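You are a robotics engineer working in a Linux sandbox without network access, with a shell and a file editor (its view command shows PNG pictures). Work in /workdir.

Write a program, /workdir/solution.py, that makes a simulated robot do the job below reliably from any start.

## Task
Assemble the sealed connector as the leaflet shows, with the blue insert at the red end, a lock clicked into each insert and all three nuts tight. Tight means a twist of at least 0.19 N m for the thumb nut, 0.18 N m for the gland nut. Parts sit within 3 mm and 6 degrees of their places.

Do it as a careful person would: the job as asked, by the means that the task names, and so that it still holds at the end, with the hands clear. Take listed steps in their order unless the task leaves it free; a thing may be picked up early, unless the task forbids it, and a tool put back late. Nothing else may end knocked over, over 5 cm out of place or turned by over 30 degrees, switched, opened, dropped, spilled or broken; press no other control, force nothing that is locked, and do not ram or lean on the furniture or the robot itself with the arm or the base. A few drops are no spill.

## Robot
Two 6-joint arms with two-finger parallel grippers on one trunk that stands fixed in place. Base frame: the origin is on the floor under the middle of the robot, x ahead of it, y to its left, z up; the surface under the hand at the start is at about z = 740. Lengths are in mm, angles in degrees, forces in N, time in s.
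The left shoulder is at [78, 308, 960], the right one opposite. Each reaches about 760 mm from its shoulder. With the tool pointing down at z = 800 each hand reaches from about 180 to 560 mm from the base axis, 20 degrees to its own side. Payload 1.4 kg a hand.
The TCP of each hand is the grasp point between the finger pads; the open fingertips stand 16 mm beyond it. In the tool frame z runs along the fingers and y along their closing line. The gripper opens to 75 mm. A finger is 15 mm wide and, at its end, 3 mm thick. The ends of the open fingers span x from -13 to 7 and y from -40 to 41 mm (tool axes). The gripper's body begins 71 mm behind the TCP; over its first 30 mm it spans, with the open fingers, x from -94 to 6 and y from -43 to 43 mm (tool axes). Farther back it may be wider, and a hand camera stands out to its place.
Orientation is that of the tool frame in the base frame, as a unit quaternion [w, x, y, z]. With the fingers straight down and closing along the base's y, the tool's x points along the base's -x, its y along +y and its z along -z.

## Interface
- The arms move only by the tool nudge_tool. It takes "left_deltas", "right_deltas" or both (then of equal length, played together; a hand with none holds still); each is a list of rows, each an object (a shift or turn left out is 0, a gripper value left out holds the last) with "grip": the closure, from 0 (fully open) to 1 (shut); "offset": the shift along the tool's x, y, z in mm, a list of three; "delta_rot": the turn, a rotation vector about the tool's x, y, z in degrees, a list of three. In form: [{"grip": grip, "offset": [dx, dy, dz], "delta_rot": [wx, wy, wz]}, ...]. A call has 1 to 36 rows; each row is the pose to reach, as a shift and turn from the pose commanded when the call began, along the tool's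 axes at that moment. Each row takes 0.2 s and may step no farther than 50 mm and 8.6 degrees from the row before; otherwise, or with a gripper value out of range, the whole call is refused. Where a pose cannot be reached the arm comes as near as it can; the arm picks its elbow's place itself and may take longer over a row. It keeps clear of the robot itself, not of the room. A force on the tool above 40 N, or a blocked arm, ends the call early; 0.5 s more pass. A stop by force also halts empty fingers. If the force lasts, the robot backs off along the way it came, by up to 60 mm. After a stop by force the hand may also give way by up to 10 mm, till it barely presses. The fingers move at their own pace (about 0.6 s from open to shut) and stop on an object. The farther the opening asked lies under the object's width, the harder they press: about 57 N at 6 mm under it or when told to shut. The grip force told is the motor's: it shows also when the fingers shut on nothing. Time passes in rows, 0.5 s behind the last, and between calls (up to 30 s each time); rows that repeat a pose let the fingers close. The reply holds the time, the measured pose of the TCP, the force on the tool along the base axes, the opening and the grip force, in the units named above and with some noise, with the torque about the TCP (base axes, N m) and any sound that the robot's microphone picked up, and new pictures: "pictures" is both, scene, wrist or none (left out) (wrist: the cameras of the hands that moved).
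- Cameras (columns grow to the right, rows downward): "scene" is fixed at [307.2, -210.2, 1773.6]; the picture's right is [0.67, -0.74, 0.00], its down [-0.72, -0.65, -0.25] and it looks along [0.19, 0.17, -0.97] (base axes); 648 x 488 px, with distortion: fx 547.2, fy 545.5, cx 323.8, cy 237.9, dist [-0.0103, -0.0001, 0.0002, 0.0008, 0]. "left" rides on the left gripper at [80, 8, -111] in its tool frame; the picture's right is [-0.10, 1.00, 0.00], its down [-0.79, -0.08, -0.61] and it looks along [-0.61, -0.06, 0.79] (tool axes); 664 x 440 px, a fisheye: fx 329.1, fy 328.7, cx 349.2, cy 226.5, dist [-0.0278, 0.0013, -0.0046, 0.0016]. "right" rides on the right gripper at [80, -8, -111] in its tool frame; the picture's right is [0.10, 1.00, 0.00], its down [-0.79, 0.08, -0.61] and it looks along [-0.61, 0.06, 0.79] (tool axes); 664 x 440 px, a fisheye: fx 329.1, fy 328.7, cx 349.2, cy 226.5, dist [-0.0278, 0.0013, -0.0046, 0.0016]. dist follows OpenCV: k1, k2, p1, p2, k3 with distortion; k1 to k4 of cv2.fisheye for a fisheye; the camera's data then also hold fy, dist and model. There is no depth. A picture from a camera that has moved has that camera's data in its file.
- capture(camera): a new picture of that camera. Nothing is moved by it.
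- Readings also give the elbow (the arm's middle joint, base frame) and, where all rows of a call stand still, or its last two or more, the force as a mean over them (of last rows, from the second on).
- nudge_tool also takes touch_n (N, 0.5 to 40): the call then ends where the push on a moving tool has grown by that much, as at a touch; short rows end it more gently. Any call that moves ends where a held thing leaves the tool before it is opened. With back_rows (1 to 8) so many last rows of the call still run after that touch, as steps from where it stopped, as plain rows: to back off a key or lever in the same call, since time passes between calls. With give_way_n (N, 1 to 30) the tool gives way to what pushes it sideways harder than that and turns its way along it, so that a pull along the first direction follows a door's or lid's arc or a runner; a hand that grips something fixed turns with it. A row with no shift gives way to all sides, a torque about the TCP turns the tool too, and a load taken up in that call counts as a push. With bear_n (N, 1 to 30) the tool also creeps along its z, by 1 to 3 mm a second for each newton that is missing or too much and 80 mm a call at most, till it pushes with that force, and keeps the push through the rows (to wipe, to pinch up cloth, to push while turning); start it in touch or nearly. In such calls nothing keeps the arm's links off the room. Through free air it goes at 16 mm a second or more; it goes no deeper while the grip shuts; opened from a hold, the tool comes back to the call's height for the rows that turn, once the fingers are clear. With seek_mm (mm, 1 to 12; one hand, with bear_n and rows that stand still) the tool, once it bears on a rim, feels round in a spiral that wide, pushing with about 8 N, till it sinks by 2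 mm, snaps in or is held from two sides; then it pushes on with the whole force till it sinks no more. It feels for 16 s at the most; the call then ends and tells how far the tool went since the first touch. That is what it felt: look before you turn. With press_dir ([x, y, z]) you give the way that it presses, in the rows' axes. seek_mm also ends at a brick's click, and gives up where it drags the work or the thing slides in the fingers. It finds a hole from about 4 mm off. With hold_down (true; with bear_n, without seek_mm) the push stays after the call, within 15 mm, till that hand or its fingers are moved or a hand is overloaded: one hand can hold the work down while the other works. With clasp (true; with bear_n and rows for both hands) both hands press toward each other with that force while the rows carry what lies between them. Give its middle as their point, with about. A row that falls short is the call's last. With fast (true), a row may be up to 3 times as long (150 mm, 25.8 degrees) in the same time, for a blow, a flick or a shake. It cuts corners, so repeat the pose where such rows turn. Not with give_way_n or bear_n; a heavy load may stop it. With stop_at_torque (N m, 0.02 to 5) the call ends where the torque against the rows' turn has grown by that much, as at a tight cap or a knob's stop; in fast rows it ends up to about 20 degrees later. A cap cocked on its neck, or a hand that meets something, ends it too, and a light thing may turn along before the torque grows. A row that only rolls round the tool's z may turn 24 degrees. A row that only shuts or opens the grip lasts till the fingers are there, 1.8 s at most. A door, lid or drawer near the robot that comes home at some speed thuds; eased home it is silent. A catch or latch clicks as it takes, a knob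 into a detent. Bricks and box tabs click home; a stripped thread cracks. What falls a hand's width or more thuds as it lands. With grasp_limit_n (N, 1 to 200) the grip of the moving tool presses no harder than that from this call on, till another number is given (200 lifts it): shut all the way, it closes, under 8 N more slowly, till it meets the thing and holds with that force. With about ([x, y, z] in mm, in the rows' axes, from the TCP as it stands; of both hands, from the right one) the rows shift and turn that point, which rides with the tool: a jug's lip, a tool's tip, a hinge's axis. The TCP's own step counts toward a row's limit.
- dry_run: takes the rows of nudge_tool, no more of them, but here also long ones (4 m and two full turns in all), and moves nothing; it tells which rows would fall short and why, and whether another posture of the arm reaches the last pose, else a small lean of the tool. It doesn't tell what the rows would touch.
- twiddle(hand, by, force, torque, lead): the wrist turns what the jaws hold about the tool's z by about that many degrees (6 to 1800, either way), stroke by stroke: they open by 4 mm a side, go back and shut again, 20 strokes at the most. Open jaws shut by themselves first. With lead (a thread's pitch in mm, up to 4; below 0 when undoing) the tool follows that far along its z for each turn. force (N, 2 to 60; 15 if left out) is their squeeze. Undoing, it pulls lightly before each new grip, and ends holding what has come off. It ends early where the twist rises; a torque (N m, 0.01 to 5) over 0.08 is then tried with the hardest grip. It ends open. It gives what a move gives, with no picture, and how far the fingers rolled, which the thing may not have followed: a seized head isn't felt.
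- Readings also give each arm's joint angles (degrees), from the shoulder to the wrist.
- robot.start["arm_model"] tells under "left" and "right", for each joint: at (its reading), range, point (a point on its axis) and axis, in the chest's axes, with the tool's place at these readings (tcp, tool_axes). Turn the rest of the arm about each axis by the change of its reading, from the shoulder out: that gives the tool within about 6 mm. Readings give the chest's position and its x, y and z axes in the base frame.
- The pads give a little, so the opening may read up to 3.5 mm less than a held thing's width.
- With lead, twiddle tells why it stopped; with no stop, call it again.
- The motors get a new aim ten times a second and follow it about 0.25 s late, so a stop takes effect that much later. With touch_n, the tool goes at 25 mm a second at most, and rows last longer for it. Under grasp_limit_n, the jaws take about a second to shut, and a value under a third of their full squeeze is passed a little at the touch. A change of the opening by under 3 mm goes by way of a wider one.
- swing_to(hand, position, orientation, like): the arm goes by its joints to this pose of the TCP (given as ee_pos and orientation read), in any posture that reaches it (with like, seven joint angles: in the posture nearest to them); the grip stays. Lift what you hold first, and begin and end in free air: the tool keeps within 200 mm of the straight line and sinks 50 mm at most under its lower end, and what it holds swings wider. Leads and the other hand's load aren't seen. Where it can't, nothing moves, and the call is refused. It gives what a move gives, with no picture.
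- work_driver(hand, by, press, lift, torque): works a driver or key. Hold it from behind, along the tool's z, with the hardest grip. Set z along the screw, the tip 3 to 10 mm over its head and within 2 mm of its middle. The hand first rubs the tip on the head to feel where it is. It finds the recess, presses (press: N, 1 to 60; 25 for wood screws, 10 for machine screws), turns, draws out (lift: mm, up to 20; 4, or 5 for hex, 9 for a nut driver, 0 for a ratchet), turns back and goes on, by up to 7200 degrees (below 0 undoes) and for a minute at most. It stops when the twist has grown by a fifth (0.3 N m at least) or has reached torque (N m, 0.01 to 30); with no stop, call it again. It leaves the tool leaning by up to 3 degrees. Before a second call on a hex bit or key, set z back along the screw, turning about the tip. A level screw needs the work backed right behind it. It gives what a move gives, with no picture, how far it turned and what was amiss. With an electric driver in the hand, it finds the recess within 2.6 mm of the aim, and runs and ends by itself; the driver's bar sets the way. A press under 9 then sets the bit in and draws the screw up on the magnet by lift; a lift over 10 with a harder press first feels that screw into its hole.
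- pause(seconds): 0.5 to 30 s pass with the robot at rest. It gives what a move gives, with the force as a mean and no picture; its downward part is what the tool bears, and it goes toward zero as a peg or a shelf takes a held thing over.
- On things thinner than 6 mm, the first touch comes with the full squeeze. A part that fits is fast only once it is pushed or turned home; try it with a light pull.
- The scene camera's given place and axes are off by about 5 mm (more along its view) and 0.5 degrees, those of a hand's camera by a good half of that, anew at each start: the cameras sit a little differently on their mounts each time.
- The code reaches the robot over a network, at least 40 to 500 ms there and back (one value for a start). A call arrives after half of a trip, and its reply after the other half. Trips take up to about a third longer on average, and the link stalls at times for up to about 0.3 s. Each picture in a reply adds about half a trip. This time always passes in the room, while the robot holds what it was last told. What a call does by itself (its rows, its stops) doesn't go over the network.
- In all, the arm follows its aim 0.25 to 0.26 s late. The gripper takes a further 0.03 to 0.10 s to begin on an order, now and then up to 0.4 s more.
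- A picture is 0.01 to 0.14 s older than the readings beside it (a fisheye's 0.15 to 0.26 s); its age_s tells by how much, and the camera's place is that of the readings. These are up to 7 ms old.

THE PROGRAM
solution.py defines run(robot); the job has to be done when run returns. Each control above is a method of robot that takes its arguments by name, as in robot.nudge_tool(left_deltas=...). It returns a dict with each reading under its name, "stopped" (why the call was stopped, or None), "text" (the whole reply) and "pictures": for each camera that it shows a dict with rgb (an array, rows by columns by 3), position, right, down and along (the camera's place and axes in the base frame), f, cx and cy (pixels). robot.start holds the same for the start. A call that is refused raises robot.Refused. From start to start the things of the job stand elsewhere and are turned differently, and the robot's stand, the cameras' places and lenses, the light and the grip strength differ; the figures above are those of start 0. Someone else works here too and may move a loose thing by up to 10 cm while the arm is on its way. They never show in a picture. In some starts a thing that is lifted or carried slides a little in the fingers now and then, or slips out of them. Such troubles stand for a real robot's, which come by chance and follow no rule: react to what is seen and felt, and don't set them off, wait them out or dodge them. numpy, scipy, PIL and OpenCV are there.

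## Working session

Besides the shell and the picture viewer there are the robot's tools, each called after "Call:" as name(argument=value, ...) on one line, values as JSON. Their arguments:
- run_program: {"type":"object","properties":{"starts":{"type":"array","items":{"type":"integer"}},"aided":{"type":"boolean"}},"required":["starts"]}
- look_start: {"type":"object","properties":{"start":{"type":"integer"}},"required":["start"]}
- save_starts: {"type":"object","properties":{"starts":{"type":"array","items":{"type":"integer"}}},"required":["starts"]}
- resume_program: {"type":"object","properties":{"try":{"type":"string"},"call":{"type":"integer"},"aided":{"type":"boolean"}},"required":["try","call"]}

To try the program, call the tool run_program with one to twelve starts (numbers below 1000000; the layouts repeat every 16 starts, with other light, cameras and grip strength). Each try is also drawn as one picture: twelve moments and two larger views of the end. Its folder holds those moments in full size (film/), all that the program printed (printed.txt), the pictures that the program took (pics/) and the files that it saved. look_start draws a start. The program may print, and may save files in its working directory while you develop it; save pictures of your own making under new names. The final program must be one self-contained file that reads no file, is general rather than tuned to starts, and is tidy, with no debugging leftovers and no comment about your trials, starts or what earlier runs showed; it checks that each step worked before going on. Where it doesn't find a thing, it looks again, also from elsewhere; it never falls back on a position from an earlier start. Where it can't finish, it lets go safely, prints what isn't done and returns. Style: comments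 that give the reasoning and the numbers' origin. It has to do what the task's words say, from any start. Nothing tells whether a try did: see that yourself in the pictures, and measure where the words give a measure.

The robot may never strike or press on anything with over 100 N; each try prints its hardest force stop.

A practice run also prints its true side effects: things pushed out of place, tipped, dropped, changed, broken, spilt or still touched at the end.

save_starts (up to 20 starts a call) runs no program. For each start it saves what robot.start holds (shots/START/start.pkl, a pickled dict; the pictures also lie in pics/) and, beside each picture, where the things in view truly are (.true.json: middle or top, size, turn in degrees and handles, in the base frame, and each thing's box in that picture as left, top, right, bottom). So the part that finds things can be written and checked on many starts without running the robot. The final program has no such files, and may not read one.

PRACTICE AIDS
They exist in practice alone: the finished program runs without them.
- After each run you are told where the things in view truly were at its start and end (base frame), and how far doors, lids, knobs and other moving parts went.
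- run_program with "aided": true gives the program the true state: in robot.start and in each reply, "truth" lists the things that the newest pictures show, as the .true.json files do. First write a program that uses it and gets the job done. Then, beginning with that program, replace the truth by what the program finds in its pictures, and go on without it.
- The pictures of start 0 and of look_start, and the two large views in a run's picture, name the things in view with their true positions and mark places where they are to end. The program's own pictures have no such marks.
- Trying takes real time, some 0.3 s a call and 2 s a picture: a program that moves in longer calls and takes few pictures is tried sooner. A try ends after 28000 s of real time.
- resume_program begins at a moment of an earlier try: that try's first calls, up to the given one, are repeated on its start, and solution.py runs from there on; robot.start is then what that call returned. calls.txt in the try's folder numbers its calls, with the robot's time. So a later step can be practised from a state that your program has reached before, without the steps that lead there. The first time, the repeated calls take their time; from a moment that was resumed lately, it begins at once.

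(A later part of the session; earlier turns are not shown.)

View /tmp/a.png

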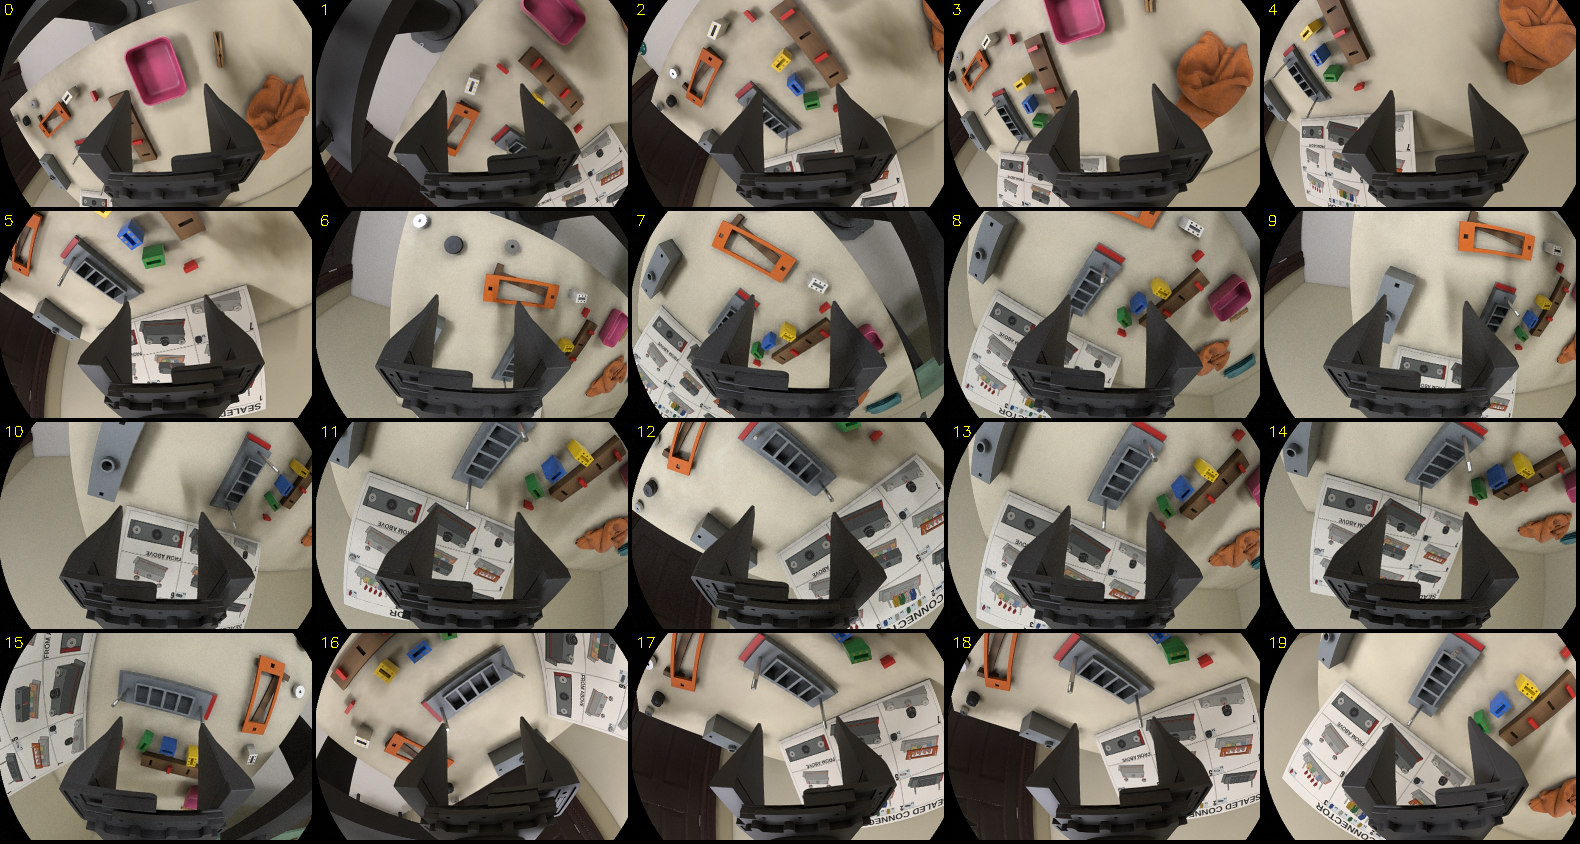

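```bash
cd /workdir; wc -l src/*.py; cat src/a_geom.py src/b_arm.py
```

```text
  102 src/a_geom.py
  156 src/b_arm.py
  127 src/c_model.py
   95 src/d_parts.py
  249 src/e_view.py
   83 src/f_calib.py
  208 src/g_find.py
  104 src/h_plan.py
  137 src/i_look.py
  185 src/j_carry.py
  354 src/k_job.py
   32 src/z_dbg.py
 1832 total
import collections
import copy
import functools
import itertools
import math

import cv2
import numpy as np
from scipy.optimize import least_squares
from scipy.spatial import ConvexHull

TABLE = 740.0   # height of the work surface in the base frame, from the task


class Setback(Exception):
    """A step did not work; the job looks again and tries once more."""


# ---------------------------------------------------------------- geometry
# Poses are 4 x 4 matrices; lengths are in mm and angles in degrees.

def rot(*vector):
    return cv2.Rodrigues(np.radians(np.array(vector, float).ravel()))[0]


def rotvec(R):
    """The rotation vector of R, by way of the quaternion, which stays exact near a half turn."""
    (a, b, c), (d, e, f), (g, h, i) = R[:3, :3]
    K = np.array([[1 + a + e + i, h - f, c - g, d - b], [h - f, 1 + a - e - i, b + d, c + g],
                  [c - g, b + d, 1 - a + e - i, f + h], [d - b, c + g, f + h, 1 - a - e + i]])
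    q = K[K.diagonal().argmax()]
    q = q if q[0] >= 0 else -q
    size = norm(q[1:])
    return q[1:] * (math.degrees(2 * math.atan2(size, q[0])) / max(size, 1e-12))


def norm(v):
    return math.sqrt(float(np.dot(v, v)))


def frame(R=None, p=(0, 0, 0)):
    T = np.eye(4)
    if R is not None:
        T[:3, :3] = R
    T[:3, 3] = p
    return T


def shift(x, y, z):
    return frame(None, (x, y, z))


def turn(x, y, z):
    return frame(rot(x, y, z))


def inv(T):
    return frame(T[:3, :3].T, -T[:3, :3].T @ T[:3, 3])


def apply(T, points):
    return np.asarray(points, float) @ T[:3, :3].T + T[:3, 3]


def twist(x):
    return frame(rot(x[3:]), x[:3])


def untwist(T):
    return np.r_[T[:3, 3], rotvec(T)]


def gap(A, B):
    """Distance and angle between two poses."""
    return norm(A[:3, 3] - B[:3, 3]), norm(rotvec(A[:3, :3].T @ B[:3, :3]))


def between(A, B, share):
    R = A[:3, :3] @ rot(share * rotvec(A[:3, :3].T @ B[:3, :3]))
    return frame(R, A[:3, 3] + share * (B[:3, 3] - A[:3, 3]))


def raised(T, height):
    return shift(0, 0, height) @ T


def on_table(x, y, yaw):
    return frame(rot(0, 0, yaw), (x, y, TABLE))


def heading(T):
    return math.degrees(math.atan2(T[1, 0], T[0, 0]))


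def lean(T):
    return math.degrees(math.acos(min(1.0, max(-1.0, T[2, 2]))))


def downward(yaw, pitch=0.0, roll=0.0):
    """Tool orientation with the fingers down; a positive pitch points them away from the camera."""
    return rot(0, 0, yaw) @ rot(0, -pitch, 0) @ rot(roll, 0, 0) @ np.diag([-1.0, 1.0, -1.0])


# ---------------------------------------------------------------- arms
# Link lengths, worked out from robot.start["arm_model"]: first axis to shoulder, upper arm,
# forearm, wrist link, and the TCP as seen from where the last two axes cross.
SHOULDER, UPPER_ARM, FOREARM, WRIST = 20.0, 264.0, 252.3, 74.0
TCP_OFFSET = np.array([44.0, 0.0, 166.3])
ELBOW_ZERO = 13.76   # the elbow's reading with the arm straight
JOINTS = [0, 1, 3, 4, 5, 6]   # the third of the seven readings is a dummy


class Arm:
    """One arm. Its poses are true ones: the readings, corrected by the errors that calibration finds.

    errors: six joint offsets, a shift of the whole arm, and a twist of the hand on its wrist.
    mount: the camera's pose in the hand.
    """

    def __init__(self, robot, side):
        self.robot, self.side = robot, side
        self.sign = 1 if side == "right" else -1
        model = robot.start["arm_model"][side]
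        self.base = np.array(robot.start["chest position"]) + [*model["point"][0][:2], 0.0]
        self.low, self.high = np.array(model["range"])[JOINTS].T
        self.heard, self.table_colour = "", None
        self.correct(np.zeros(15))
        self.read(robot.start)
        self.aim = self.reading
        self.mount = inv(self.reading) @ camera_frame(robot.start["pictures"][side])

    def correct(self, errors):
        self.errors = errors
        self.before, self.after = shift(*errors[6:9]), twist(errors[9:])
        self.undo = inv(self.before), inv(self.after)

    def forward(self, q):
        s = self.sign
        T = frame(rot(0, 0, s * q[0]), self.base) @ frame(rot(0, q[1], 0), (SHOULDER, 0, 0))
        T = T @ frame(rot(0, q[2] - ELBOW_ZERO, 0), (0, 0, UPPER_ARM))
        T = T @ frame(rot(0, q[3] + ELBOW_ZERO, 0), (0, 0, FOREARM))
        T = T @ frame(rot(s * (q[4] - 90), 0, 0), (0, 0, WRIST))
        return T @ turn(0, 0, s * q[5]) @ frame(None, TCP_OFFSET)

    def inverse(self, T):
        """Joint angles for a tool pose (elbow up), and how much farther the arm could stretch."""
        wx, wy, wz = T[:3, 3] - T[:3, :3] @ TCP_OFFSET - self.base
        (xx, _, zx), (xy, _, zy), (xz, _, zz) = T[:3, :3].tolist()
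        swing = math.atan2(wy, wx)
        c, s = math.cos(swing), math.sin(swing)
        out = math.asin(max(-1.0, min(1.0, zy * c - zx * s)))
        link = math.atan2(zx * c + zy * s, zz) % math.tau
        r = math.hypot(wx, wy) - SHOULDER - WRIST * math.sin(link)
        h = wz - WRIST * math.cos(link)
        span = math.hypot(r, h)
        cosine = (span ** 2 - UPPER_ARM ** 2 - FOREARM ** 2) / (2 * UPPER_ARM * FOREARM)
        bend = math.acos(max(-1.0, min(1.0, cosine)))
        upper = math.atan2(r, h) - math.atan2(FOREARM * math.sin(bend),
                                              UPPER_ARM + FOREARM * math.cos(bend))
        roll = math.atan2((xy * c - xx * s) / max(math.cos(out), 1e-6),
                          (xx * c + xy * s) * math.cos(link) - xz * math.sin(link))
        q = np.degrees([self.sign * swing, upper, bend, link - upper - bend,
                        math.pi / 2 - self.sign * out, self.sign * roll])
        return q + [0, 0, ELBOW_ZERO, -ELBOW_ZERO, 0, 0], UPPER_ARM + FOREARM - span

    def place_of(self, q):
        """Where the hand truly is when the motors read q."""
        return self.before @ self.forward(q + self.errors[:6]) @ self.after

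    def joints(self, T):
        q, stretch = self.inverse(self.undo[0] @ T @ self.undo[1])
        return q - self.errors[:6], stretch

    def slack(self, T):
        """Least room left at T, in mm of stretch or degrees to a joint's end; below 0: no reach."""
        q, stretch = self.joints(T)
        return min(stretch, (q - self.low).min(), (self.high - q).min())

    def true_pose(self, reading):
        return self.place_of(self.inverse(reading)[0])

    def as_read(self, T):
        return self.forward(self.joints(T)[0])

    @property
    def pose(self):
        return self.true_pose(self.reading)

    def read(self, reply):
        w, x, y, z = reply[self.side + "_orientation"]
        size = math.sqrt(x * x + y * y + z * z)
        R = rot(np.array([x, y, z]) / size * math.degrees(2 * math.atan2(size, w)))
        self.reading = frame(R, reply[self.side + "_ee_pos"])
        self.opening = reply[self.side + "_grip_width"]
        self.force = np.array(reply.get(self.side + "_mean force", reply[self.side + "_wrist_force"]))
        self.torque = reply[self.side + "_ft_torque"][2]
        self.heard += "".join(line for line in reply["text"].splitlines() if line.startswith("heard"))
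        self.reply = reply

    def send(self, poses, opening=None, look=False, **options):
        """Play true poses as rows. Returns whether all were played to their end."""
        rows = []
        for T in poses:
            step = untwist(inv(self.aim) @ self.as_read(T))
            rows.append({"offset": step[:3].tolist(), "delta_rot": step[3:].tolist()})
            if opening is not None:
                rows[-1]["grip"] = float(np.clip(1 - opening / FULL_OPENING, 0, 1))
        if look:
            options["pictures"] = "wrist"
        self.read(self.robot.nudge_tool(**{self.side + "_deltas": rows}, **options))
        whole = not self.reply["stopped"] and "out of reach" not in self.reply["text"]
        log(self.side[0], len(rows), 'at', self.pose[:3, 3].round(1), 'err', untwist(inv(frame(None, poses[-1][:3, 3])) @ self.pose @ frame(poses[-1][:3, :3].T)).round(1), 'F', self.force.round(1), 'w', self.opening, {k: v for k, v in options.items() if k != 'pictures'} or '', extra(self.reply))  # DBG
        self.aim = self.as_read(poses[-1]) if whole else self.reading
        return whole

    def follow(self, poses, opening=None, look=False, **options):
        """Like send, for any number of poses. A picture lags by up to 0.26 s, so rest before it."""
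        poses = list(poses) + [poses[-1]] * look
        while len(poses) > 18:   # 18 rows of 8 degrees stay under a half turn
            if not self.send(poses[:18], opening, **options):
                return False
            poses = poses[18:]
        return self.send(poses, opening, look, **options)

    def line(self, T, pace=25.0, rest=0, **options):
        """Straight to T, by at most pace mm a row.

        Rows count from the last command, which friction and load keep a little off the hand.
        Counting from the reading instead carries that gap along, and so cancels it.
        """
        self.aim, start = self.reading, self.pose
        distance, angle = gap(start, T)
        count = max(1, math.ceil(max(distance / pace, angle / 7.0)))
        return self.follow([between(start, T, (i + 1) / count) for i in range(count)] + [T] * rest,
                           **options)

    def arc(self, A, B, pace=40.0):
        """Poses from A to B along a straight line in the joints, which is in reach throughout."""
        a, b = self.joints(A)[0], self.joints(B)[0]
        for count in itertools.count(max(1, math.ceil(gap(A, B)[0] / pace))):
            poses = [self.place_of(a + (b - a) * i / count) for i in range(count + 1)]
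            steps = np.array([gap(P, Q) for P, Q in zip(poses, poses[1:])])
            if (steps.max(0) <= (pace, 8.0)).all():
                return poses[1:]

    def stay(self, rows=1, **options):
        self.aim = self.reading
        return self.send([self.pose] * rows, **options)

    def picture(self):
        """What the hand's camera sees now: from the last reply if that holds it, else taken anew."""
        data = self.reply["pictures"].get(self.side) if self.reply is not self.robot.start else None
        if data is None:
            data = self.robot.capture(camera=self.side)["pictures"][self.side]
        view = View(data, self)
        keep(view, self)  # DBG
        return view
```

```bash
cd /workdir; cat src/c_model.py src/d_parts.py
```

```text
# ---------------------------------------------------------------- shapes

class Shape:
    """A rigid thing: convex solids that hide and collide, and the edges that a camera sees of it.

    solids: (planes, corners); points and tangents: samples along the edges;
    rounds: (pose, radius, height) of cylinders, whose outline depends on the view.
    """

    def __init__(self, solids=(), points=np.zeros((0, 3)), tangents=np.zeros((0, 3)), rounds=()):
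        self.solids, self.points, self.tangents = list(solids), points, tangents
        self.rounds = list(rounds)

    def __add__(self, other):
        return Shape(self.solids + other.solids, np.vstack([self.points, other.points]),
                     np.vstack([self.tangents, other.tangents]), self.rounds + other.rounds)

    def at(self, T):
        solids = [(planes @ inv(T), apply(T, corners)) for planes, corners in self.solids]
        return Shape(solids, apply(T, self.points), self.tangents @ T[:3, :3].T,
                     [(T @ C, radius, height) for C, radius, height in self.rounds])

    def body(self):
        return Shape(self.solids)

    @property
    def corners(self):
        return np.vstack([corners for _, corners in self.solids])

    def hides(self, points, eye, margin=-0.12):
        """Which points cannot be seen from eye. A negative margin keeps the shape's own edges."""
        hidden = np.zeros(len(points), bool)
        for planes, _ in self.solids:
            near = points @ planes[:, :3].T + (planes[:, 3] - margin)
            far = planes[:, :3] @ eye + (planes[:, 3] - margin)
            cross = near / (near - far + 1e-12)
            enter = np.where(near > 0, np.where(far > 0, 2.0, cross), 0.0).max(1)
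            leave = np.where((near <= 0) & (far > 0), cross, 1.0).min(1)
            hidden |= enter < leave
        return hidden

    def edges(self, eye):
        """Points and tangents of the edges that show from eye."""
        points, tangents = [self.points], [self.tangents]
        for C, radius, height in self.rounds:
            x, y, _ = apply(inv(C), eye)
            if math.hypot(x, y) > radius:
                half = math.acos(radius / math.hypot(x, y))
                for angle in math.atan2(y, x) + np.array([-half, half]):
                    foot = radius * np.array([math.cos(angle), math.sin(angle), 0.0])
                    side = path([foot, foot + [0, 0, height]]).at(C)
                    points.append(side.points)
                    tangents.append(side.tangents)
        points, tangents = np.vstack(points), np.vstack(tangents)
        seen = ~self.hides(points, eye)
        return points[seen], tangents[seen]

    def distance(self, points):
        """How far each point lies outside (a lower bound); negative inside."""
        far = np.full(len(points), np.inf)
        for planes, _ in self.solids:
            far = np.minimum(far, (points @ planes[:, :3].T + planes[:, 3]).max(1))
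        return far

    def skin(self, spacing):
        """Points all over the solids' faces."""
        points = []
        for _, corners in self.solids:
            for a, b, c in corners[ConvexHull(corners).simplices]:
                count = math.ceil(max(norm(b - a), norm(c - a), norm(c - b)) / spacing)
                points += [a + ((b - a) * i + (c - a) * j) / count
                           for i in range(count + 1) for j in range(count + 1 - i)]
        points = np.reshape(points, (-1, 3))
        return points[np.unique((points / (0.6 * spacing)).round(), axis=0, return_index=True)[1]]


def path(corners, closed=False, spacing=1.6):
    """Edges from corner to corner. Long ones are sampled more thinly, so that no edge rules."""
    corners = np.array(corners, float)
    points, tangents = [], []
    for a, b in zip(corners, np.roll(corners, -1, 0) if closed else corners[1:]):
        length = norm(b - a)
        count = max(1, round(min(length / spacing, 12 + length / (4 * spacing))))
        points.append(a + (np.arange(count)[:, None] + 0.5) / count * (b - a))
        tangents.append(np.tile((b - a) / length, (count, 1)))
    return Shape((), np.vstack(points), np.vstack(tangents))


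def oblong(x, y, z):
    return [(-x, -y, z), (x, -y, z), (x, y, z), (-x, y, z)]


def hole(x, y, z):
    return path(oblong(x, y, z), closed=True)


def ring(radius, z):
    angles = np.linspace(0, math.tau, max(12, round(3.5 * radius)), endpoint=False)
    c, s = np.cos(angles), np.sin(angles)
    return Shape((), np.c_[radius * c, radius * s, 0 * c + z], np.c_[-s, c, 0 * c])


def solid(corners):
    corners = np.array(corners, float)
    return Shape([(np.unique(ConvexHull(corners).equations.round(6), axis=0), corners)])


def block(x, y, low, high, foot=True):
    """A box of half widths x and y between two heights."""
    bottom, top = oblong(x, y, low), oblong(x, y, high)
    shape = solid(bottom + top) + path(top, closed=True)
    for a, b in zip(bottom, top):
        shape += path([a, b])
    return shape + path(bottom, closed=True) if foot else shape


def drum(radius, low, high, rims=True):
    angles = np.linspace(0, math.tau, 16, endpoint=False)
    shape = solid([(radius * math.cos(a), radius * math.sin(a), z) for a in angles for z in (low, high)])
    shape += Shape(rounds=[(shift(0, 0, low), radius, height := high - low)])
    return shape + ring(radius, low) + ring(radius, low + height) if rims else shape


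def row_of(shape, places):
    return sum((shape.at(shift(x, 0, 0)) for x in places), Shape())


# The hand in its tool frame, from the task's figures and from the fingers' outline in pictures.
FULL_OPENING = 75.0
PAD = np.array([1.0, 0.0, 10.0])   # middle of the fingers' ends, 6 mm from the tip and from either side


def fingers(opening):
    """Each finger is a triangular plate that thickens from 2.5 mm at its tip to 24 mm at its root."""
    return sum((shape.at(shift(0, side * opening / 2, 0)) for side, shape in FINGER.items()), Shape())


FINGER = {side: solid([(x, side * y, z) for z, back, thick in ((16, -5, 2.5), (-8, -29, 7.5))
                       for x in (7, back) for y in (0, thick)])
          + solid([(x, side * y, z) for z, back, thick in ((-8, -29, 7.5), (-46, -68, 24), (-71, -90, 24))
                   for x in (7, back) for y in (0, thick)]) for side in (-1, 1)}
PALM = solid([(x, y, z) for x in (-94, 7) for y in (-43, 43) for z in (-58, -101)])
CAMERA = solid([(x, y, z) for x in (7, 94) for y in (-22, 22) for z in (-97, -130)])


# What the camera sees of the fully open fingers: outer edge, back edge, inner edge of the tip, tip.
FINGER_OUTLINE = sum((path([(x, side * y, z) for x, y, z in edge], spacing=spacing) for side in (-1, 1)
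                      for edge, spacing in (([(6.5, 41.4, 14), (6.5, 45.1, -7)], 1.6),
                                            ([(6.5, 46.9, -13), (6.5, 58.15, -40)], 1.6),
                                            ([(-9.5, 37.8, 12), (-45.5, 40.55, -24)], 1.6),
                                            ([(-3.5, 37.75, 16), (4.5, 37.7, 16)], 1.6),
                                            ([(7.1, 38.1, 16), (7.1, 39.5, 16)], 0.3))), Shape())


class Kind:
    """A kind of part. Its frame has the origin in the middle of its underside and z up.

    tint: log of red and of blue over green, as against the table, or GREY.
    holds: (yaw of the closing line from the y axis, width, place of the pads).
    floor: how low the fingers may reach on it, so that they clear what it is fitted to.
    turns: the turns about z that leave it the same.
    tumbles: the turns from upright that it can rest in; perch: how high it may stand on a holder.
    """

    def __init__(self, name, shape, tint, holds, floor, turns=(0, 180), tumbles=(), perch=0):
        self.name, self.shape, self.tint, self.holds = name, shape, tint, holds
        self.floor, self.turns, self.perch = floor, turns, perch
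        self.size, self.middle = np.ptp(shape.corners, axis=0), shape.corners.mean(0)
        self.middle[2] = self.size[2] / 2
        self.tread = Shape(shape.solids).skin(max(6, self.size.max() / 12))
        self.rests = [np.eye(4)]
        for T in (turn(*angles) for angles in tumbles):
            corners = apply(T, shape.corners)
            self.rests.append(shift(*-apply(T, self.middle)[:2], -corners[:, 2].min()) @ T)
        self.sides = [T for T in self.rests if 45 < lean(T) < 135]


# The parts' measures come from fitting these shapes to close pictures of them.
POCKETS = (-36.0, -12.0, 12.0, 36.0)   # along the shell's x, from the red end
STUDS = (-64.0, 64.0)
DECK, COLLAR, STUD_TOP = 16.0, 26.0, 80.5   # heights on the shell
ROUND = range(0, 360, 15)
FLAT_SIDE, NARROW_SIDE, HEAD = (0, 90, 0), (90, 0, 0), (180, 0, 0)
RED, GREY, BARE, MIXED = (1.02, -0.02), "grey or white", "bare table", "anything but table"

SHELL = Kind("shell",
             block(88, 28, 0, 2, foot=False) + block(76, 27, 2, DECK, foot=False)
             + row_of(path([(0, -27, 2), (0, 27, 2)]), (-76, 76))
             + block(49, 18.45, DECK, COLLAR) + row_of(hole(9.68, 15.18, COLLAR), POCKETS)
             + row_of(drum(2.85, DECK + 2, STUD_TOP, rims=False) + ring(2.85, STUD_TOP), STUDS),
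             GREY, [(0, 54, (x, 0, 10)) for x in (0, -20, 20)] + [(90, 4.6, (0, 0, 22))], 3.5, turns=(0,))
INSERTS = [Kind(colour + " insert", block(9.42, 14.89, 2.6, 36.1) + hole(2.7, 10, 36.1)
                + solid(oblong(7.5, 13, 0) + oblong(9.3, 14.8, 2.6)), tint,
                [(0, 30, (0, 0, 30)), (90, 19, (0, 0, 30))], 25, tumbles=(FLAT_SIDE, NARROW_SIDE, HEAD))
           for colour, tint in (("blue", (-0.53, 0.62)), ("white", GREY),   # the leaflet's order
                                ("green", (-0.69, -0.47)), ("yellow", (0.11, -1.19)))]
LOCK = Kind("lock", block(3.77, 11.76, 10.5, 20) + block(2.42, 10, 2, 11)
            + solid(oblong(1, 8.5, 0) + oblong(2.3, 9.9, 2)), RED,
            [(0, 24, (0, 0, 16)), (90, 8, (0, 0, 16))], 11.5, tumbles=(FLAT_SIDE, NARROW_SIDE, HEAD), perch=7)
GASKET = Kind("gasket",
              row_of(solid(oblong(12.55, 25.95, 0) + oblong(12.55, 25.95, 4.55)), (-62.35, 62.35))
              + sum((solid(oblong(74.9, 3.32, 0) + oblong(74.9, 3.32, 4.55)).at(shift(0, y, 0))
                     for y in (-22.63, 22.63)), Shape())
              + sum((hole(74.9, 25.95, z) + hole(49.8, 19.3, z) for z in (0, 4.55)), Shape())
              + row_of(hole(3.7, 3.7, 4.55), STUDS), (0.55, -0.52),
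              [(0, 52, (x, 0, 0)) for x in (0, -20, 20)], 0.7, perch=12)
HOOD = Kind("hood", block(74.8, 25.85, 0, 45.3) + row_of(hole(3.5, 3.5, 45.3), STUDS)
            + drum(11, 45.3, 56.5) + ring(7.4, 56.5), GREY,
            [(0, 52, (0, 0, 30))] + [(yaw, 22, (0, 0, 54)) for yaw in (45, 90, 135)], 15,
            tumbles=(NARROW_SIDE,))
THUMB_NUT = Kind("thumb nut", drum(7, 0, 4, rims=False) + drum(12.95, 4, 13.9) + ring(2.95, 13.9), GREY,
                 [(yaw, 26, (0, 0, 7)) for yaw in ROUND[:12]], 2.5, turns=ROUND, tumbles=(HEAD,))
GLAND_NUT = Kind("gland nut", drum(17, 0, 12.3) + drum(15.45, 12.3, 17.8) + ring(5.65, 17.8), GREY,
                 [(yaw, 34, (0, 0, 7)) for yaw in ROUND[:12]], 2.5, turns=ROUND, tumbles=(HEAD,))

# The job in the leaflet's order: each kind with its seat on the shell. All seats are measured.
PLUGS = ([(kind, shift(x, 0, 6)) for kind, x in zip(INSERTS, POCKETS)]
         + [(LOCK, shift(x, 0, 31.5)) for x in POCKETS])
COVERS = [(GASKET, shift(0, 0, DECK)), (HOOD, shift(0, 0, DECK + GASKET.size[2]))]
NUTS = [(THUMB_NUT, shift(x, 0, 67)) for x in STUDS] + [(GLAND_NUT, shift(0, 0, 67))]
STEPS = PLUGS + COVERS + NUTS
```

```bash
cd /workdir; cat src/e_view.py src/f_calib.py
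```

```text
# ---------------------------------------------------------------- seeing

def camera_frame(data):
    u, _, v = np.linalg.svd(np.array([data["right"], data["down"], data["along"]], float).T)
    return frame(u @ v, data["position"])


def lookup(image, uv):
    uv = np.ascontiguousarray(uv, np.float32)
    flat = uv.reshape(-1, uv.shape[-2], 2) if uv.ndim > 2 else uv[None]
    values = cv2.remap(image, flat, None, cv2.INTER_LINEAR, borderMode=cv2.BORDER_REPLICATE)
    return values.reshape(uv.shape[:-1] + image.shape[2:])


def disc(radius):
    return cv2.getStructuringElement(cv2.MORPH_ELLIPSE, (2 * radius + 1,) * 2)


class View:
    """A picture of a hand's fisheye camera, with the place that it was taken from."""

    def __init__(self, data, arm):
        self.data, self.arm, self.reading = data, arm, arm.reading
        self.opening, self.load = arm.opening, Shape()
        self.focal = np.array([data["f"], data["fy"]])
        self.centre = np.array([data["cx"], data["cy"]])
        self.lens = np.r_[1.0, data["dist"]][::-1]
        self.image = cv2.GaussianBlur(data["rgb"].astype(np.float32), (0, 0), 0.7)
        self.size = np.array(self.image.shape[1::-1])
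        self.play = np.zeros(6)   # what the arm's error model leaves unexplained in this one view
        self.place()

    def place(self):
        self.hand = self.arm.true_pose(self.reading) @ twist(self.play)
        self.camera = self.hand @ self.arm.mount
        self.eye = self.camera[:3, 3]
        self.gripper = (fingers(self.opening) + PALM + self.load).at(self.hand)

    def project(self, points):
        local = (points - self.eye) @ self.camera[:3, :3]
        r = np.hypot(local[..., 0], local[..., 1]) + 1e-9
        angle = np.minimum(np.arctan2(r, local[..., 2]), 1.5)
        bent = angle * np.polyval(self.lens, angle * angle)
        return local[..., :2] * (bent / r)[..., None] * self.focal + self.centre

    def rays(self, uv):
        m = (np.asarray(uv, float) - self.centre) / self.focal
        bent = np.hypot(m[..., 0], m[..., 1]) + 1e-9
        angle = bent
        for _ in range(4):
            angle = bent / np.polyval(self.lens, angle * angle)
        local = np.concatenate([m * (np.sin(angle) / bent)[..., None], np.cos(angle)[..., None]], -1)
        return local @ self.camera[:3, :3].T

    def on_plane(self, uv, z):
        rays = self.rays(uv)
        return self.eye + rays * ((z - self.eye[2]) / np.minimum(rays[..., 2:], -0.05))

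    def framed(self, uv, border=3):
        """Inside the picture and inside the lens's circle, which is about 345 px in radius."""
        inside = (uv > border).all(-1) & (uv < self.size - 1 - border).all(-1)
        return inside & (np.linalg.norm(uv - self.centre, axis=-1) < 335)

    def shows(self, points, others=Shape(), margin=1.0):
        seen = self.framed(self.project(points)) & ~self.gripper.hides(points, self.eye, margin)
        return seen & ~others.hides(points, self.eye, 0.5)

    def cover(self, shape, margin=0):
        """The pixels that a shape fills. The lens bends edges, so points along them are drawn too."""
        mask = np.zeros(self.image.shape[:2], np.uint8)
        for _, corners in shape.solids:
            points = [corners + share * (corners[:, None] - corners) for share in (0.25, 0.5)]
            uv = self.project(np.reshape(points, (-1, 3)))
            cv2.fillConvexPoly(mask, cv2.convexHull((uv * 16).astype(np.int32)), 1, shift=4)
        return cv2.dilate(mask, disc(margin)) > 0

    def blind(self):
        return self.cover(self.gripper, 4) | ~self.framed(self.pixels)

    @property
    def pixels(self):
        return np.dstack(np.meshgrid(*map(np.arange, self.size)))

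    def tints(self):
        """Log of red and of blue over green, as against the table near by: free of cast and shade."""
        light = np.log((cv2.GaussianBlur(self.image, (0, 0), 0.9) + 8) / (self.arm.table_colour + 8))
        tints = (light[..., ::2] - light[..., 1:2]).astype(np.float32)
        for limit in (0.06, 0.03):
            table = (np.abs(cv2.blur(tints, (5, 5)) @ [-1, 1]) < limit)[..., None].astype(np.float32)
            tints -= cv2.blur(tints * table, (121, 121)) / (cv2.blur(table, (121, 121))[..., None] + 0.02)
        return tints

    def coloured(self, tint):
        """How much each pixel looks like a thing of that tint, from 0 to 1."""
        blue, plain = self.tints @ [-1, 1], np.abs(self.tints.sum(2)) < 0.3
        if tint is GREY:   # grey and white are bluer than the table by 0.05 to 0.3, blue is by 1.1
            return (np.clip(blue / 0.04 - 0.6, 0, 1) * (plain & (blue < 0.6))).astype(np.float32)
        if tint is BARE:   # shade next to red or brown things is warmer by up to 0.2
            return (plain & (blue > -0.2) & (blue < 0.045)).astype(np.float32)
        if tint is MIXED:
            return 1 - self.coloured(BARE)
        along = self.tints @ tint / norm(tint)
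        across = np.abs(self.tints @ (tint[1], -tint[0])) / norm(tint)
        return ((along > 0.55 * norm(tint)) & (across < 0.33 * along)).astype(np.float32)

    def normals(self, points, tangents):
        uv = self.project(points)
        along = self.project(points + 0.1 * tangents) - uv
        along /= np.linalg.norm(along, axis=-1, keepdims=True) + 1e-12
        return uv, along[..., ::-1] * [1, -1]

    def find_edges(self, uv, normals, window):
        """For each point, how far along its normal the likeliest edge lies (px), and its contrast."""
        steps = np.arange(-window - 1, window + 1.01, 0.5)
        along = normals[:, ::-1] * [1, -1]
        strip = sum(lookup(self.image, (uv + side * along)[:, None] + steps[:, None] * normals[:, None])
                    for side in (-1.3, 0.0, 1.3)) / 3
        slope = np.linalg.norm(strip[:, 2:] - strip[:, :-2], axis=2)
        contrast = slope / np.sqrt(strip[:, 1:-1].mean(2) + 10)   # grain grows with the root of the light
        steps = steps[2:-2]
        peak = (slope[:, 1:-1] >= slope[:, :-2]) & (slope[:, 1:-1] > slope[:, 2:])
        merit = peak * np.minimum(contrast[:, 1:-1], 1.5) * np.exp(-0.5 * (steps / (0.6 * window)) ** 2)
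        best, rows = merit.argmax(1), np.arange(len(uv))
        a, b, c = (slope[rows, best + i] for i in range(3))
        offset = steps[best] + np.clip(0.25 * (a - c) / np.minimum(a - 2 * b + c, -1e-6), -0.5, 0.5)
        return offset, contrast[rows, best + 1] * peak[rows, best]

    def crests(self):
        """The picture's edges, thinned and made alike in strength, as vectors at twice their angle.

        Doubling the angle drops the sign of the contrast, which depends on what lies behind a part.
        """
        gx, gy = (cv2.Sobel(self.image, -1, *order) / 8 for order in ((1, 0), (0, 1)))
        field = np.dstack([(gx * gx - gy * gy).sum(2), 2 * (gx * gy).sum(2)])
        size, angle = cv2.cartToPolar(field[..., 0], field[..., 1])
        pixels, normal = self.pixels, np.dstack([np.cos(angle / 2), np.sin(angle / 2)])
        crest = (size >= lookup(size, pixels + normal)) & (size >= lookup(size, pixels - normal))
        trust = np.clip(np.sqrt(size / (self.image.mean(2) + 10)) / FAINT - 0.8, 0, 1) * crest
        return 3 * cv2.GaussianBlur(field * (trust / (size + 1e-6))[..., None], (0, 0), 1.2)

    def votes(self, shape, pose, moves, others=Shape()):
        """About what share of a shape's edges lies on the picture's, for each shift of its pose."""
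        points, tangents = shape.edges(apply(inv(pose), self.eye))
        points, tangents = apply(pose, points), tangents @ pose[:3, :3].T
        seen = np.flatnonzero(self.shows(points, others))
        seen = seen[::1 + len(seen) // 150]
        if len(seen) < 8:
            return np.zeros(len(moves))
        c, s = self.normals(points[seen], tangents[seen])[1].T
        found = lookup(self.crests, self.project(points[seen] + moves[:, None]))
        return (found[..., 0] * (c * c - s * s) + found[..., 1] * 2 * c * s).mean(1)


FAINT = 0.25   # the least contrast that stands out of the grain


class Fit:
    """The pose at which a shape's edges lie on those of one or more pictures.

    spread: how far the pose may lie from prior (mm and degrees, along and about axes).
    score: the share of the visible edges that was found; seen: how many points were visible.
    """

    def __init__(self, views, shape, pose, spread, prior=None, axes=np.eye(3), others=Shape(),
                 windows=(5, 3.5, 2.5, 2, 1.5), margin=1.0):
        prior = pose if prior is None else prior
        stiff = np.diag(1 / np.array(spread, float) ** 2)
        pivot = shape.corners.mean(0) if shape.solids else shape.points.mean(0)
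        for window in windows:
            centre = apply(pose, pivot)
            rows, misses, strength = [np.zeros((0, 6))], [np.zeros(0)], [np.zeros(0)]
            for view in views:
                points, tangents = shape.edges(apply(inv(pose), view.eye))
                points, tangents = apply(pose, points), tangents @ pose[:3, :3].T
                seen = view.shows(points, others, margin) if margin else view.framed(view.project(points))
                if not seen.any():
                    continue
                points = points[seen]
                uv, normals = view.normals(points, tangents[seen])
                slope = np.stack([((view.project(points + 0.05 * axis) - uv) * normals).sum(1) / 0.05
                                  for axis in axes.T], 1)
                rows.append(np.c_[slope, np.radians(np.cross((points - centre) @ axes, slope))])
                miss, contrast = view.find_edges(uv, normals, window)
                misses.append(miss)
                strength.append(contrast)
            J, miss, contrast = np.vstack(rows), np.concatenate(misses), np.concatenate(strength)
            back = np.r_[(apply(prior, pivot) - centre) @ axes,
                         rotvec(prior[:3, :3] @ pose[:3, :3].T) @ axes]
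            # Neighbouring samples err together, so each counts as if it were good to 1 px only.
            trust = np.clip(contrast / FAINT - 0.8, 0, 1)
            step = np.zeros(6)
            for _ in range(5):
                weight = trust / (1 + ((miss - J @ step) / (0.3 * window)) ** 2)
                self.information = J.T @ (J * weight[:, None])
                step = np.linalg.solve(self.information + stiff, J.T @ (weight * miss) + stiff @ back)
            pose = shift(*centre + axes @ step[:3]) @ frame(rot(axes @ step[3:])) @ shift(*-centre) @ pose
        self.pose, self.pivot, self.seen = pose, pivot, len(miss)
        self.pull = J.T @ (weight * (miss - J @ step))
        self.score = float((trust * (np.abs(miss - J @ step) < 0.8)).sum()) / max(self.seen, 12)
        self.doubt = np.sqrt(np.linalg.inv(self.information + stiff).diagonal())


def lattice(reach, step, axes=np.eye(3)):
    """Shifts on a grid, as far as reach along each of the axes."""
    ticks = [np.arange(-(limit // step), limit // step + 1) * step for limit in reach]
    return np.array(list(itertools.product(*ticks))) @ axes.T


def likeliest(view, shape, poses, moves, others=Shape(), count=4):
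    """The few best of all the poses under all the shifts, no two of them alike."""
    votes = np.array([view.votes(shape, pose, moves, others) for pose in poses])
    corners, chosen = shape.corners, []
    for index in np.argsort(-votes, axis=None)[:40 * count]:
        pose = shift(*moves[index % len(moves)]) @ poses[index // len(moves)]
        uv = view.project(apply(pose, corners))
        if all(np.linalg.norm(uv - other, axis=1).mean() > 3.5 for _, other in chosen):
            chosen.append((pose, uv))
            if len(chosen) == count:
                break
    return [pose for pose, _ in chosen]


def locate(view, shape, prior, spread, axes=np.eye(3), others=Shape()):
    """Like Fit, but searching first: a fit alone can settle on the far side of a thin wall.

    The search leaves range and tilt to the fit, so a poor result is searched from once more.
    """
    spread, pose, best = np.array(spread, float), prior, None
    for _ in range(3):
        centre = apply(pose, shape.corners.mean(0))
        step = norm(centre - view.eye) / 150   # about 2 px
        notch = math.degrees(3 * step / np.ptp(shape.corners, axis=0).max())
        wide = spread[3:] == spread[3:].max()
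        poses = [shift(*centre) @ turn(*angles) @ shift(*-centre) @ pose
                 for angles in lattice(2 * spread[3:] * wide, notch, axes)]
        sight = np.abs((centre - view.eye) @ axes)   # a shift along the line of sight hardly shows
        moves = lattice(2.5 * spread[:3] * (sight < sight.max()), step, axes)
        fit = max((Fit([view], shape, guess, spread, prior, axes, others)
                   for guess in likeliest(view, shape, poses, moves, others)), key=lambda fit: fit.score)
        if best and fit.score < best.score + 0.03:
            return max(best, fit, key=lambda fit: fit.score)
        best, pose = fit, fit.pose
        if not 0.33 < fit.score < 0.78:
            break
    return best


# ---------------------------------------------------------------- calibration
# How large each of an arm's errors tends to be: the wrist joints carry the task's "2 to 6 degrees".
ERROR_SPREAD = np.array([0.7, 0.8, 0.8, 3.5, 1.5, 2.5] + [12.0] * 3 + [1.5] * 3 + [0.2] * 3)
PLAY_SPREAD = np.array([0.7] * 3 + [0.15] * 3)
FLAT = np.array([300, 300, 0.2, 0.1, 0.1, 90])   # a thing on the table can only slide and turn


def find_mount(arm, views):
    """The camera sits up to 7 mm off its given place; the outline of the open fingers shows where."""
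    for view in views:
        view.camera, view.eye = arm.mount, arm.mount[:3, 3]
    spread, home = [4, 4, 4, 0.3, 0.3, 0.3], np.eye(4)
    trials = [Fit(views[:2], FINGER_OUTLINE, shift(x, 0, z), spread, home, windows=(9, 6, 4, 2), margin=0)
              for x, z in ((0, 0), (5, -5), (-5, 5), (4, 4), (-4, -4))]
    best = max(trials, key=lambda fit: fit.score).pose
    fit = Fit(views, FINGER_OUTLINE, best, spread, home, windows=(3, 2, 1.5), margin=0)
    arm.mount = inv(fit.pose) @ arm.mount
    for view in views:
        view.place()
    return fit.score


class Sighting:
    """What one picture says about a part, in the camera's frame so that it outlasts a calibration."""

    def __init__(self, view, part, fit):
        axes = np.kron(np.eye(2), view.camera[:3, :3])
        self.view, self.part, self.pivot = view, part, fit.pivot
        self.pose = inv(view.camera) @ fit.pose
        self.information, self.pull = axes.T @ fit.information @ axes, axes.T @ fit.pull

    def miss(self):
        pose = inv(self.view.camera) @ self.part.pose
        return np.r_[apply(pose, self.pivot) - apply(self.pose, self.pivot),
                     rotvec(pose[:3, :3] @ self.pose[:3, :3].T)]


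def leverage(view):
    """How the hand shifts (at the base's origin) and turns with each error of the arm and the play."""
    arm, errors, columns = view.arm, view.arm.errors, []
    q = arm.inverse(view.reading)[0]
    for change in np.eye(21) * 1e-3:
        arm.correct(errors + change[:15])
        columns.append(untwist(arm.place_of(q) @ twist(view.play + change[15:]) @ inv(view.hand)) * 1e3)
    arm.correct(errors)
    return np.array(columns).T


def calibrate(arms, sightings, rounds=5):
    """Bundle adjustment of the arms' errors, each view's play and the poses of parts on the table."""
    views = list(dict.fromkeys(s.view for s in sightings))
    pivots = {s.part: s.pivot for s in sightings}
    unknown = {**dict.fromkeys(arms, ERROR_SPREAD), **dict.fromkeys(views, PLAY_SPREAD),
               **dict.fromkeys(pivots, FLAT)}
    ends = np.cumsum([len(spread) for spread in unknown.values()])
    index = {key: np.arange(end - len(unknown[key]), end) for key, end in zip(unknown, ends)}
    stiff = 1 / np.concatenate(list(unknown.values())) ** 2
    for count in range(rounds):
        drift = [np.r_[0, 0, part.pose[2, 3] - TABLE, np.degrees(np.cross([0, 0, 1], part.pose[:3, 2]))]
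                 for part in pivots]
        H = np.diag(stiff)
        b = -stiff * np.concatenate([arm.errors for arm in arms] + [view.play for view in views] + drift)
        levers = {view: leverage(view) for view in views}
        for s in sightings:
            lever, miss = levers[s.view], s.miss()
            swing = np.radians(np.cross(lever[3:].T, apply(s.part.pose, s.pivot))).T
            J = np.kron(np.eye(2), s.view.camera[:3, :3].T) @ np.c_[-np.r_[lever[:3] + swing, lever[3:]], np.eye(6)]
            # A false sighting loses its say; one that misses by 1 px all over counts half.
            weight = 0.5 / (1 + (count > 0) * (miss @ s.information @ miss) / 60)
            at = np.r_[index[s.view.arm], index[s.view], index[s.part]]
            H[np.ix_(at, at)] += weight * J.T @ s.information @ J
            b[at] += weight * J.T @ (s.pull - s.information @ miss)
        step = np.linalg.solve(H, b)
        for arm in arms:
            arm.correct(arm.errors + step[index[arm]])
        for view in views:
            view.play = view.play + step[index[view]]
            view.place()
        for part, pivot in pivots.items():
            centre = apply(part.pose, pivot)
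            part.pose = shift(*centre) @ twist(step[index[part]]) @ shift(*-centre) @ part.pose
```

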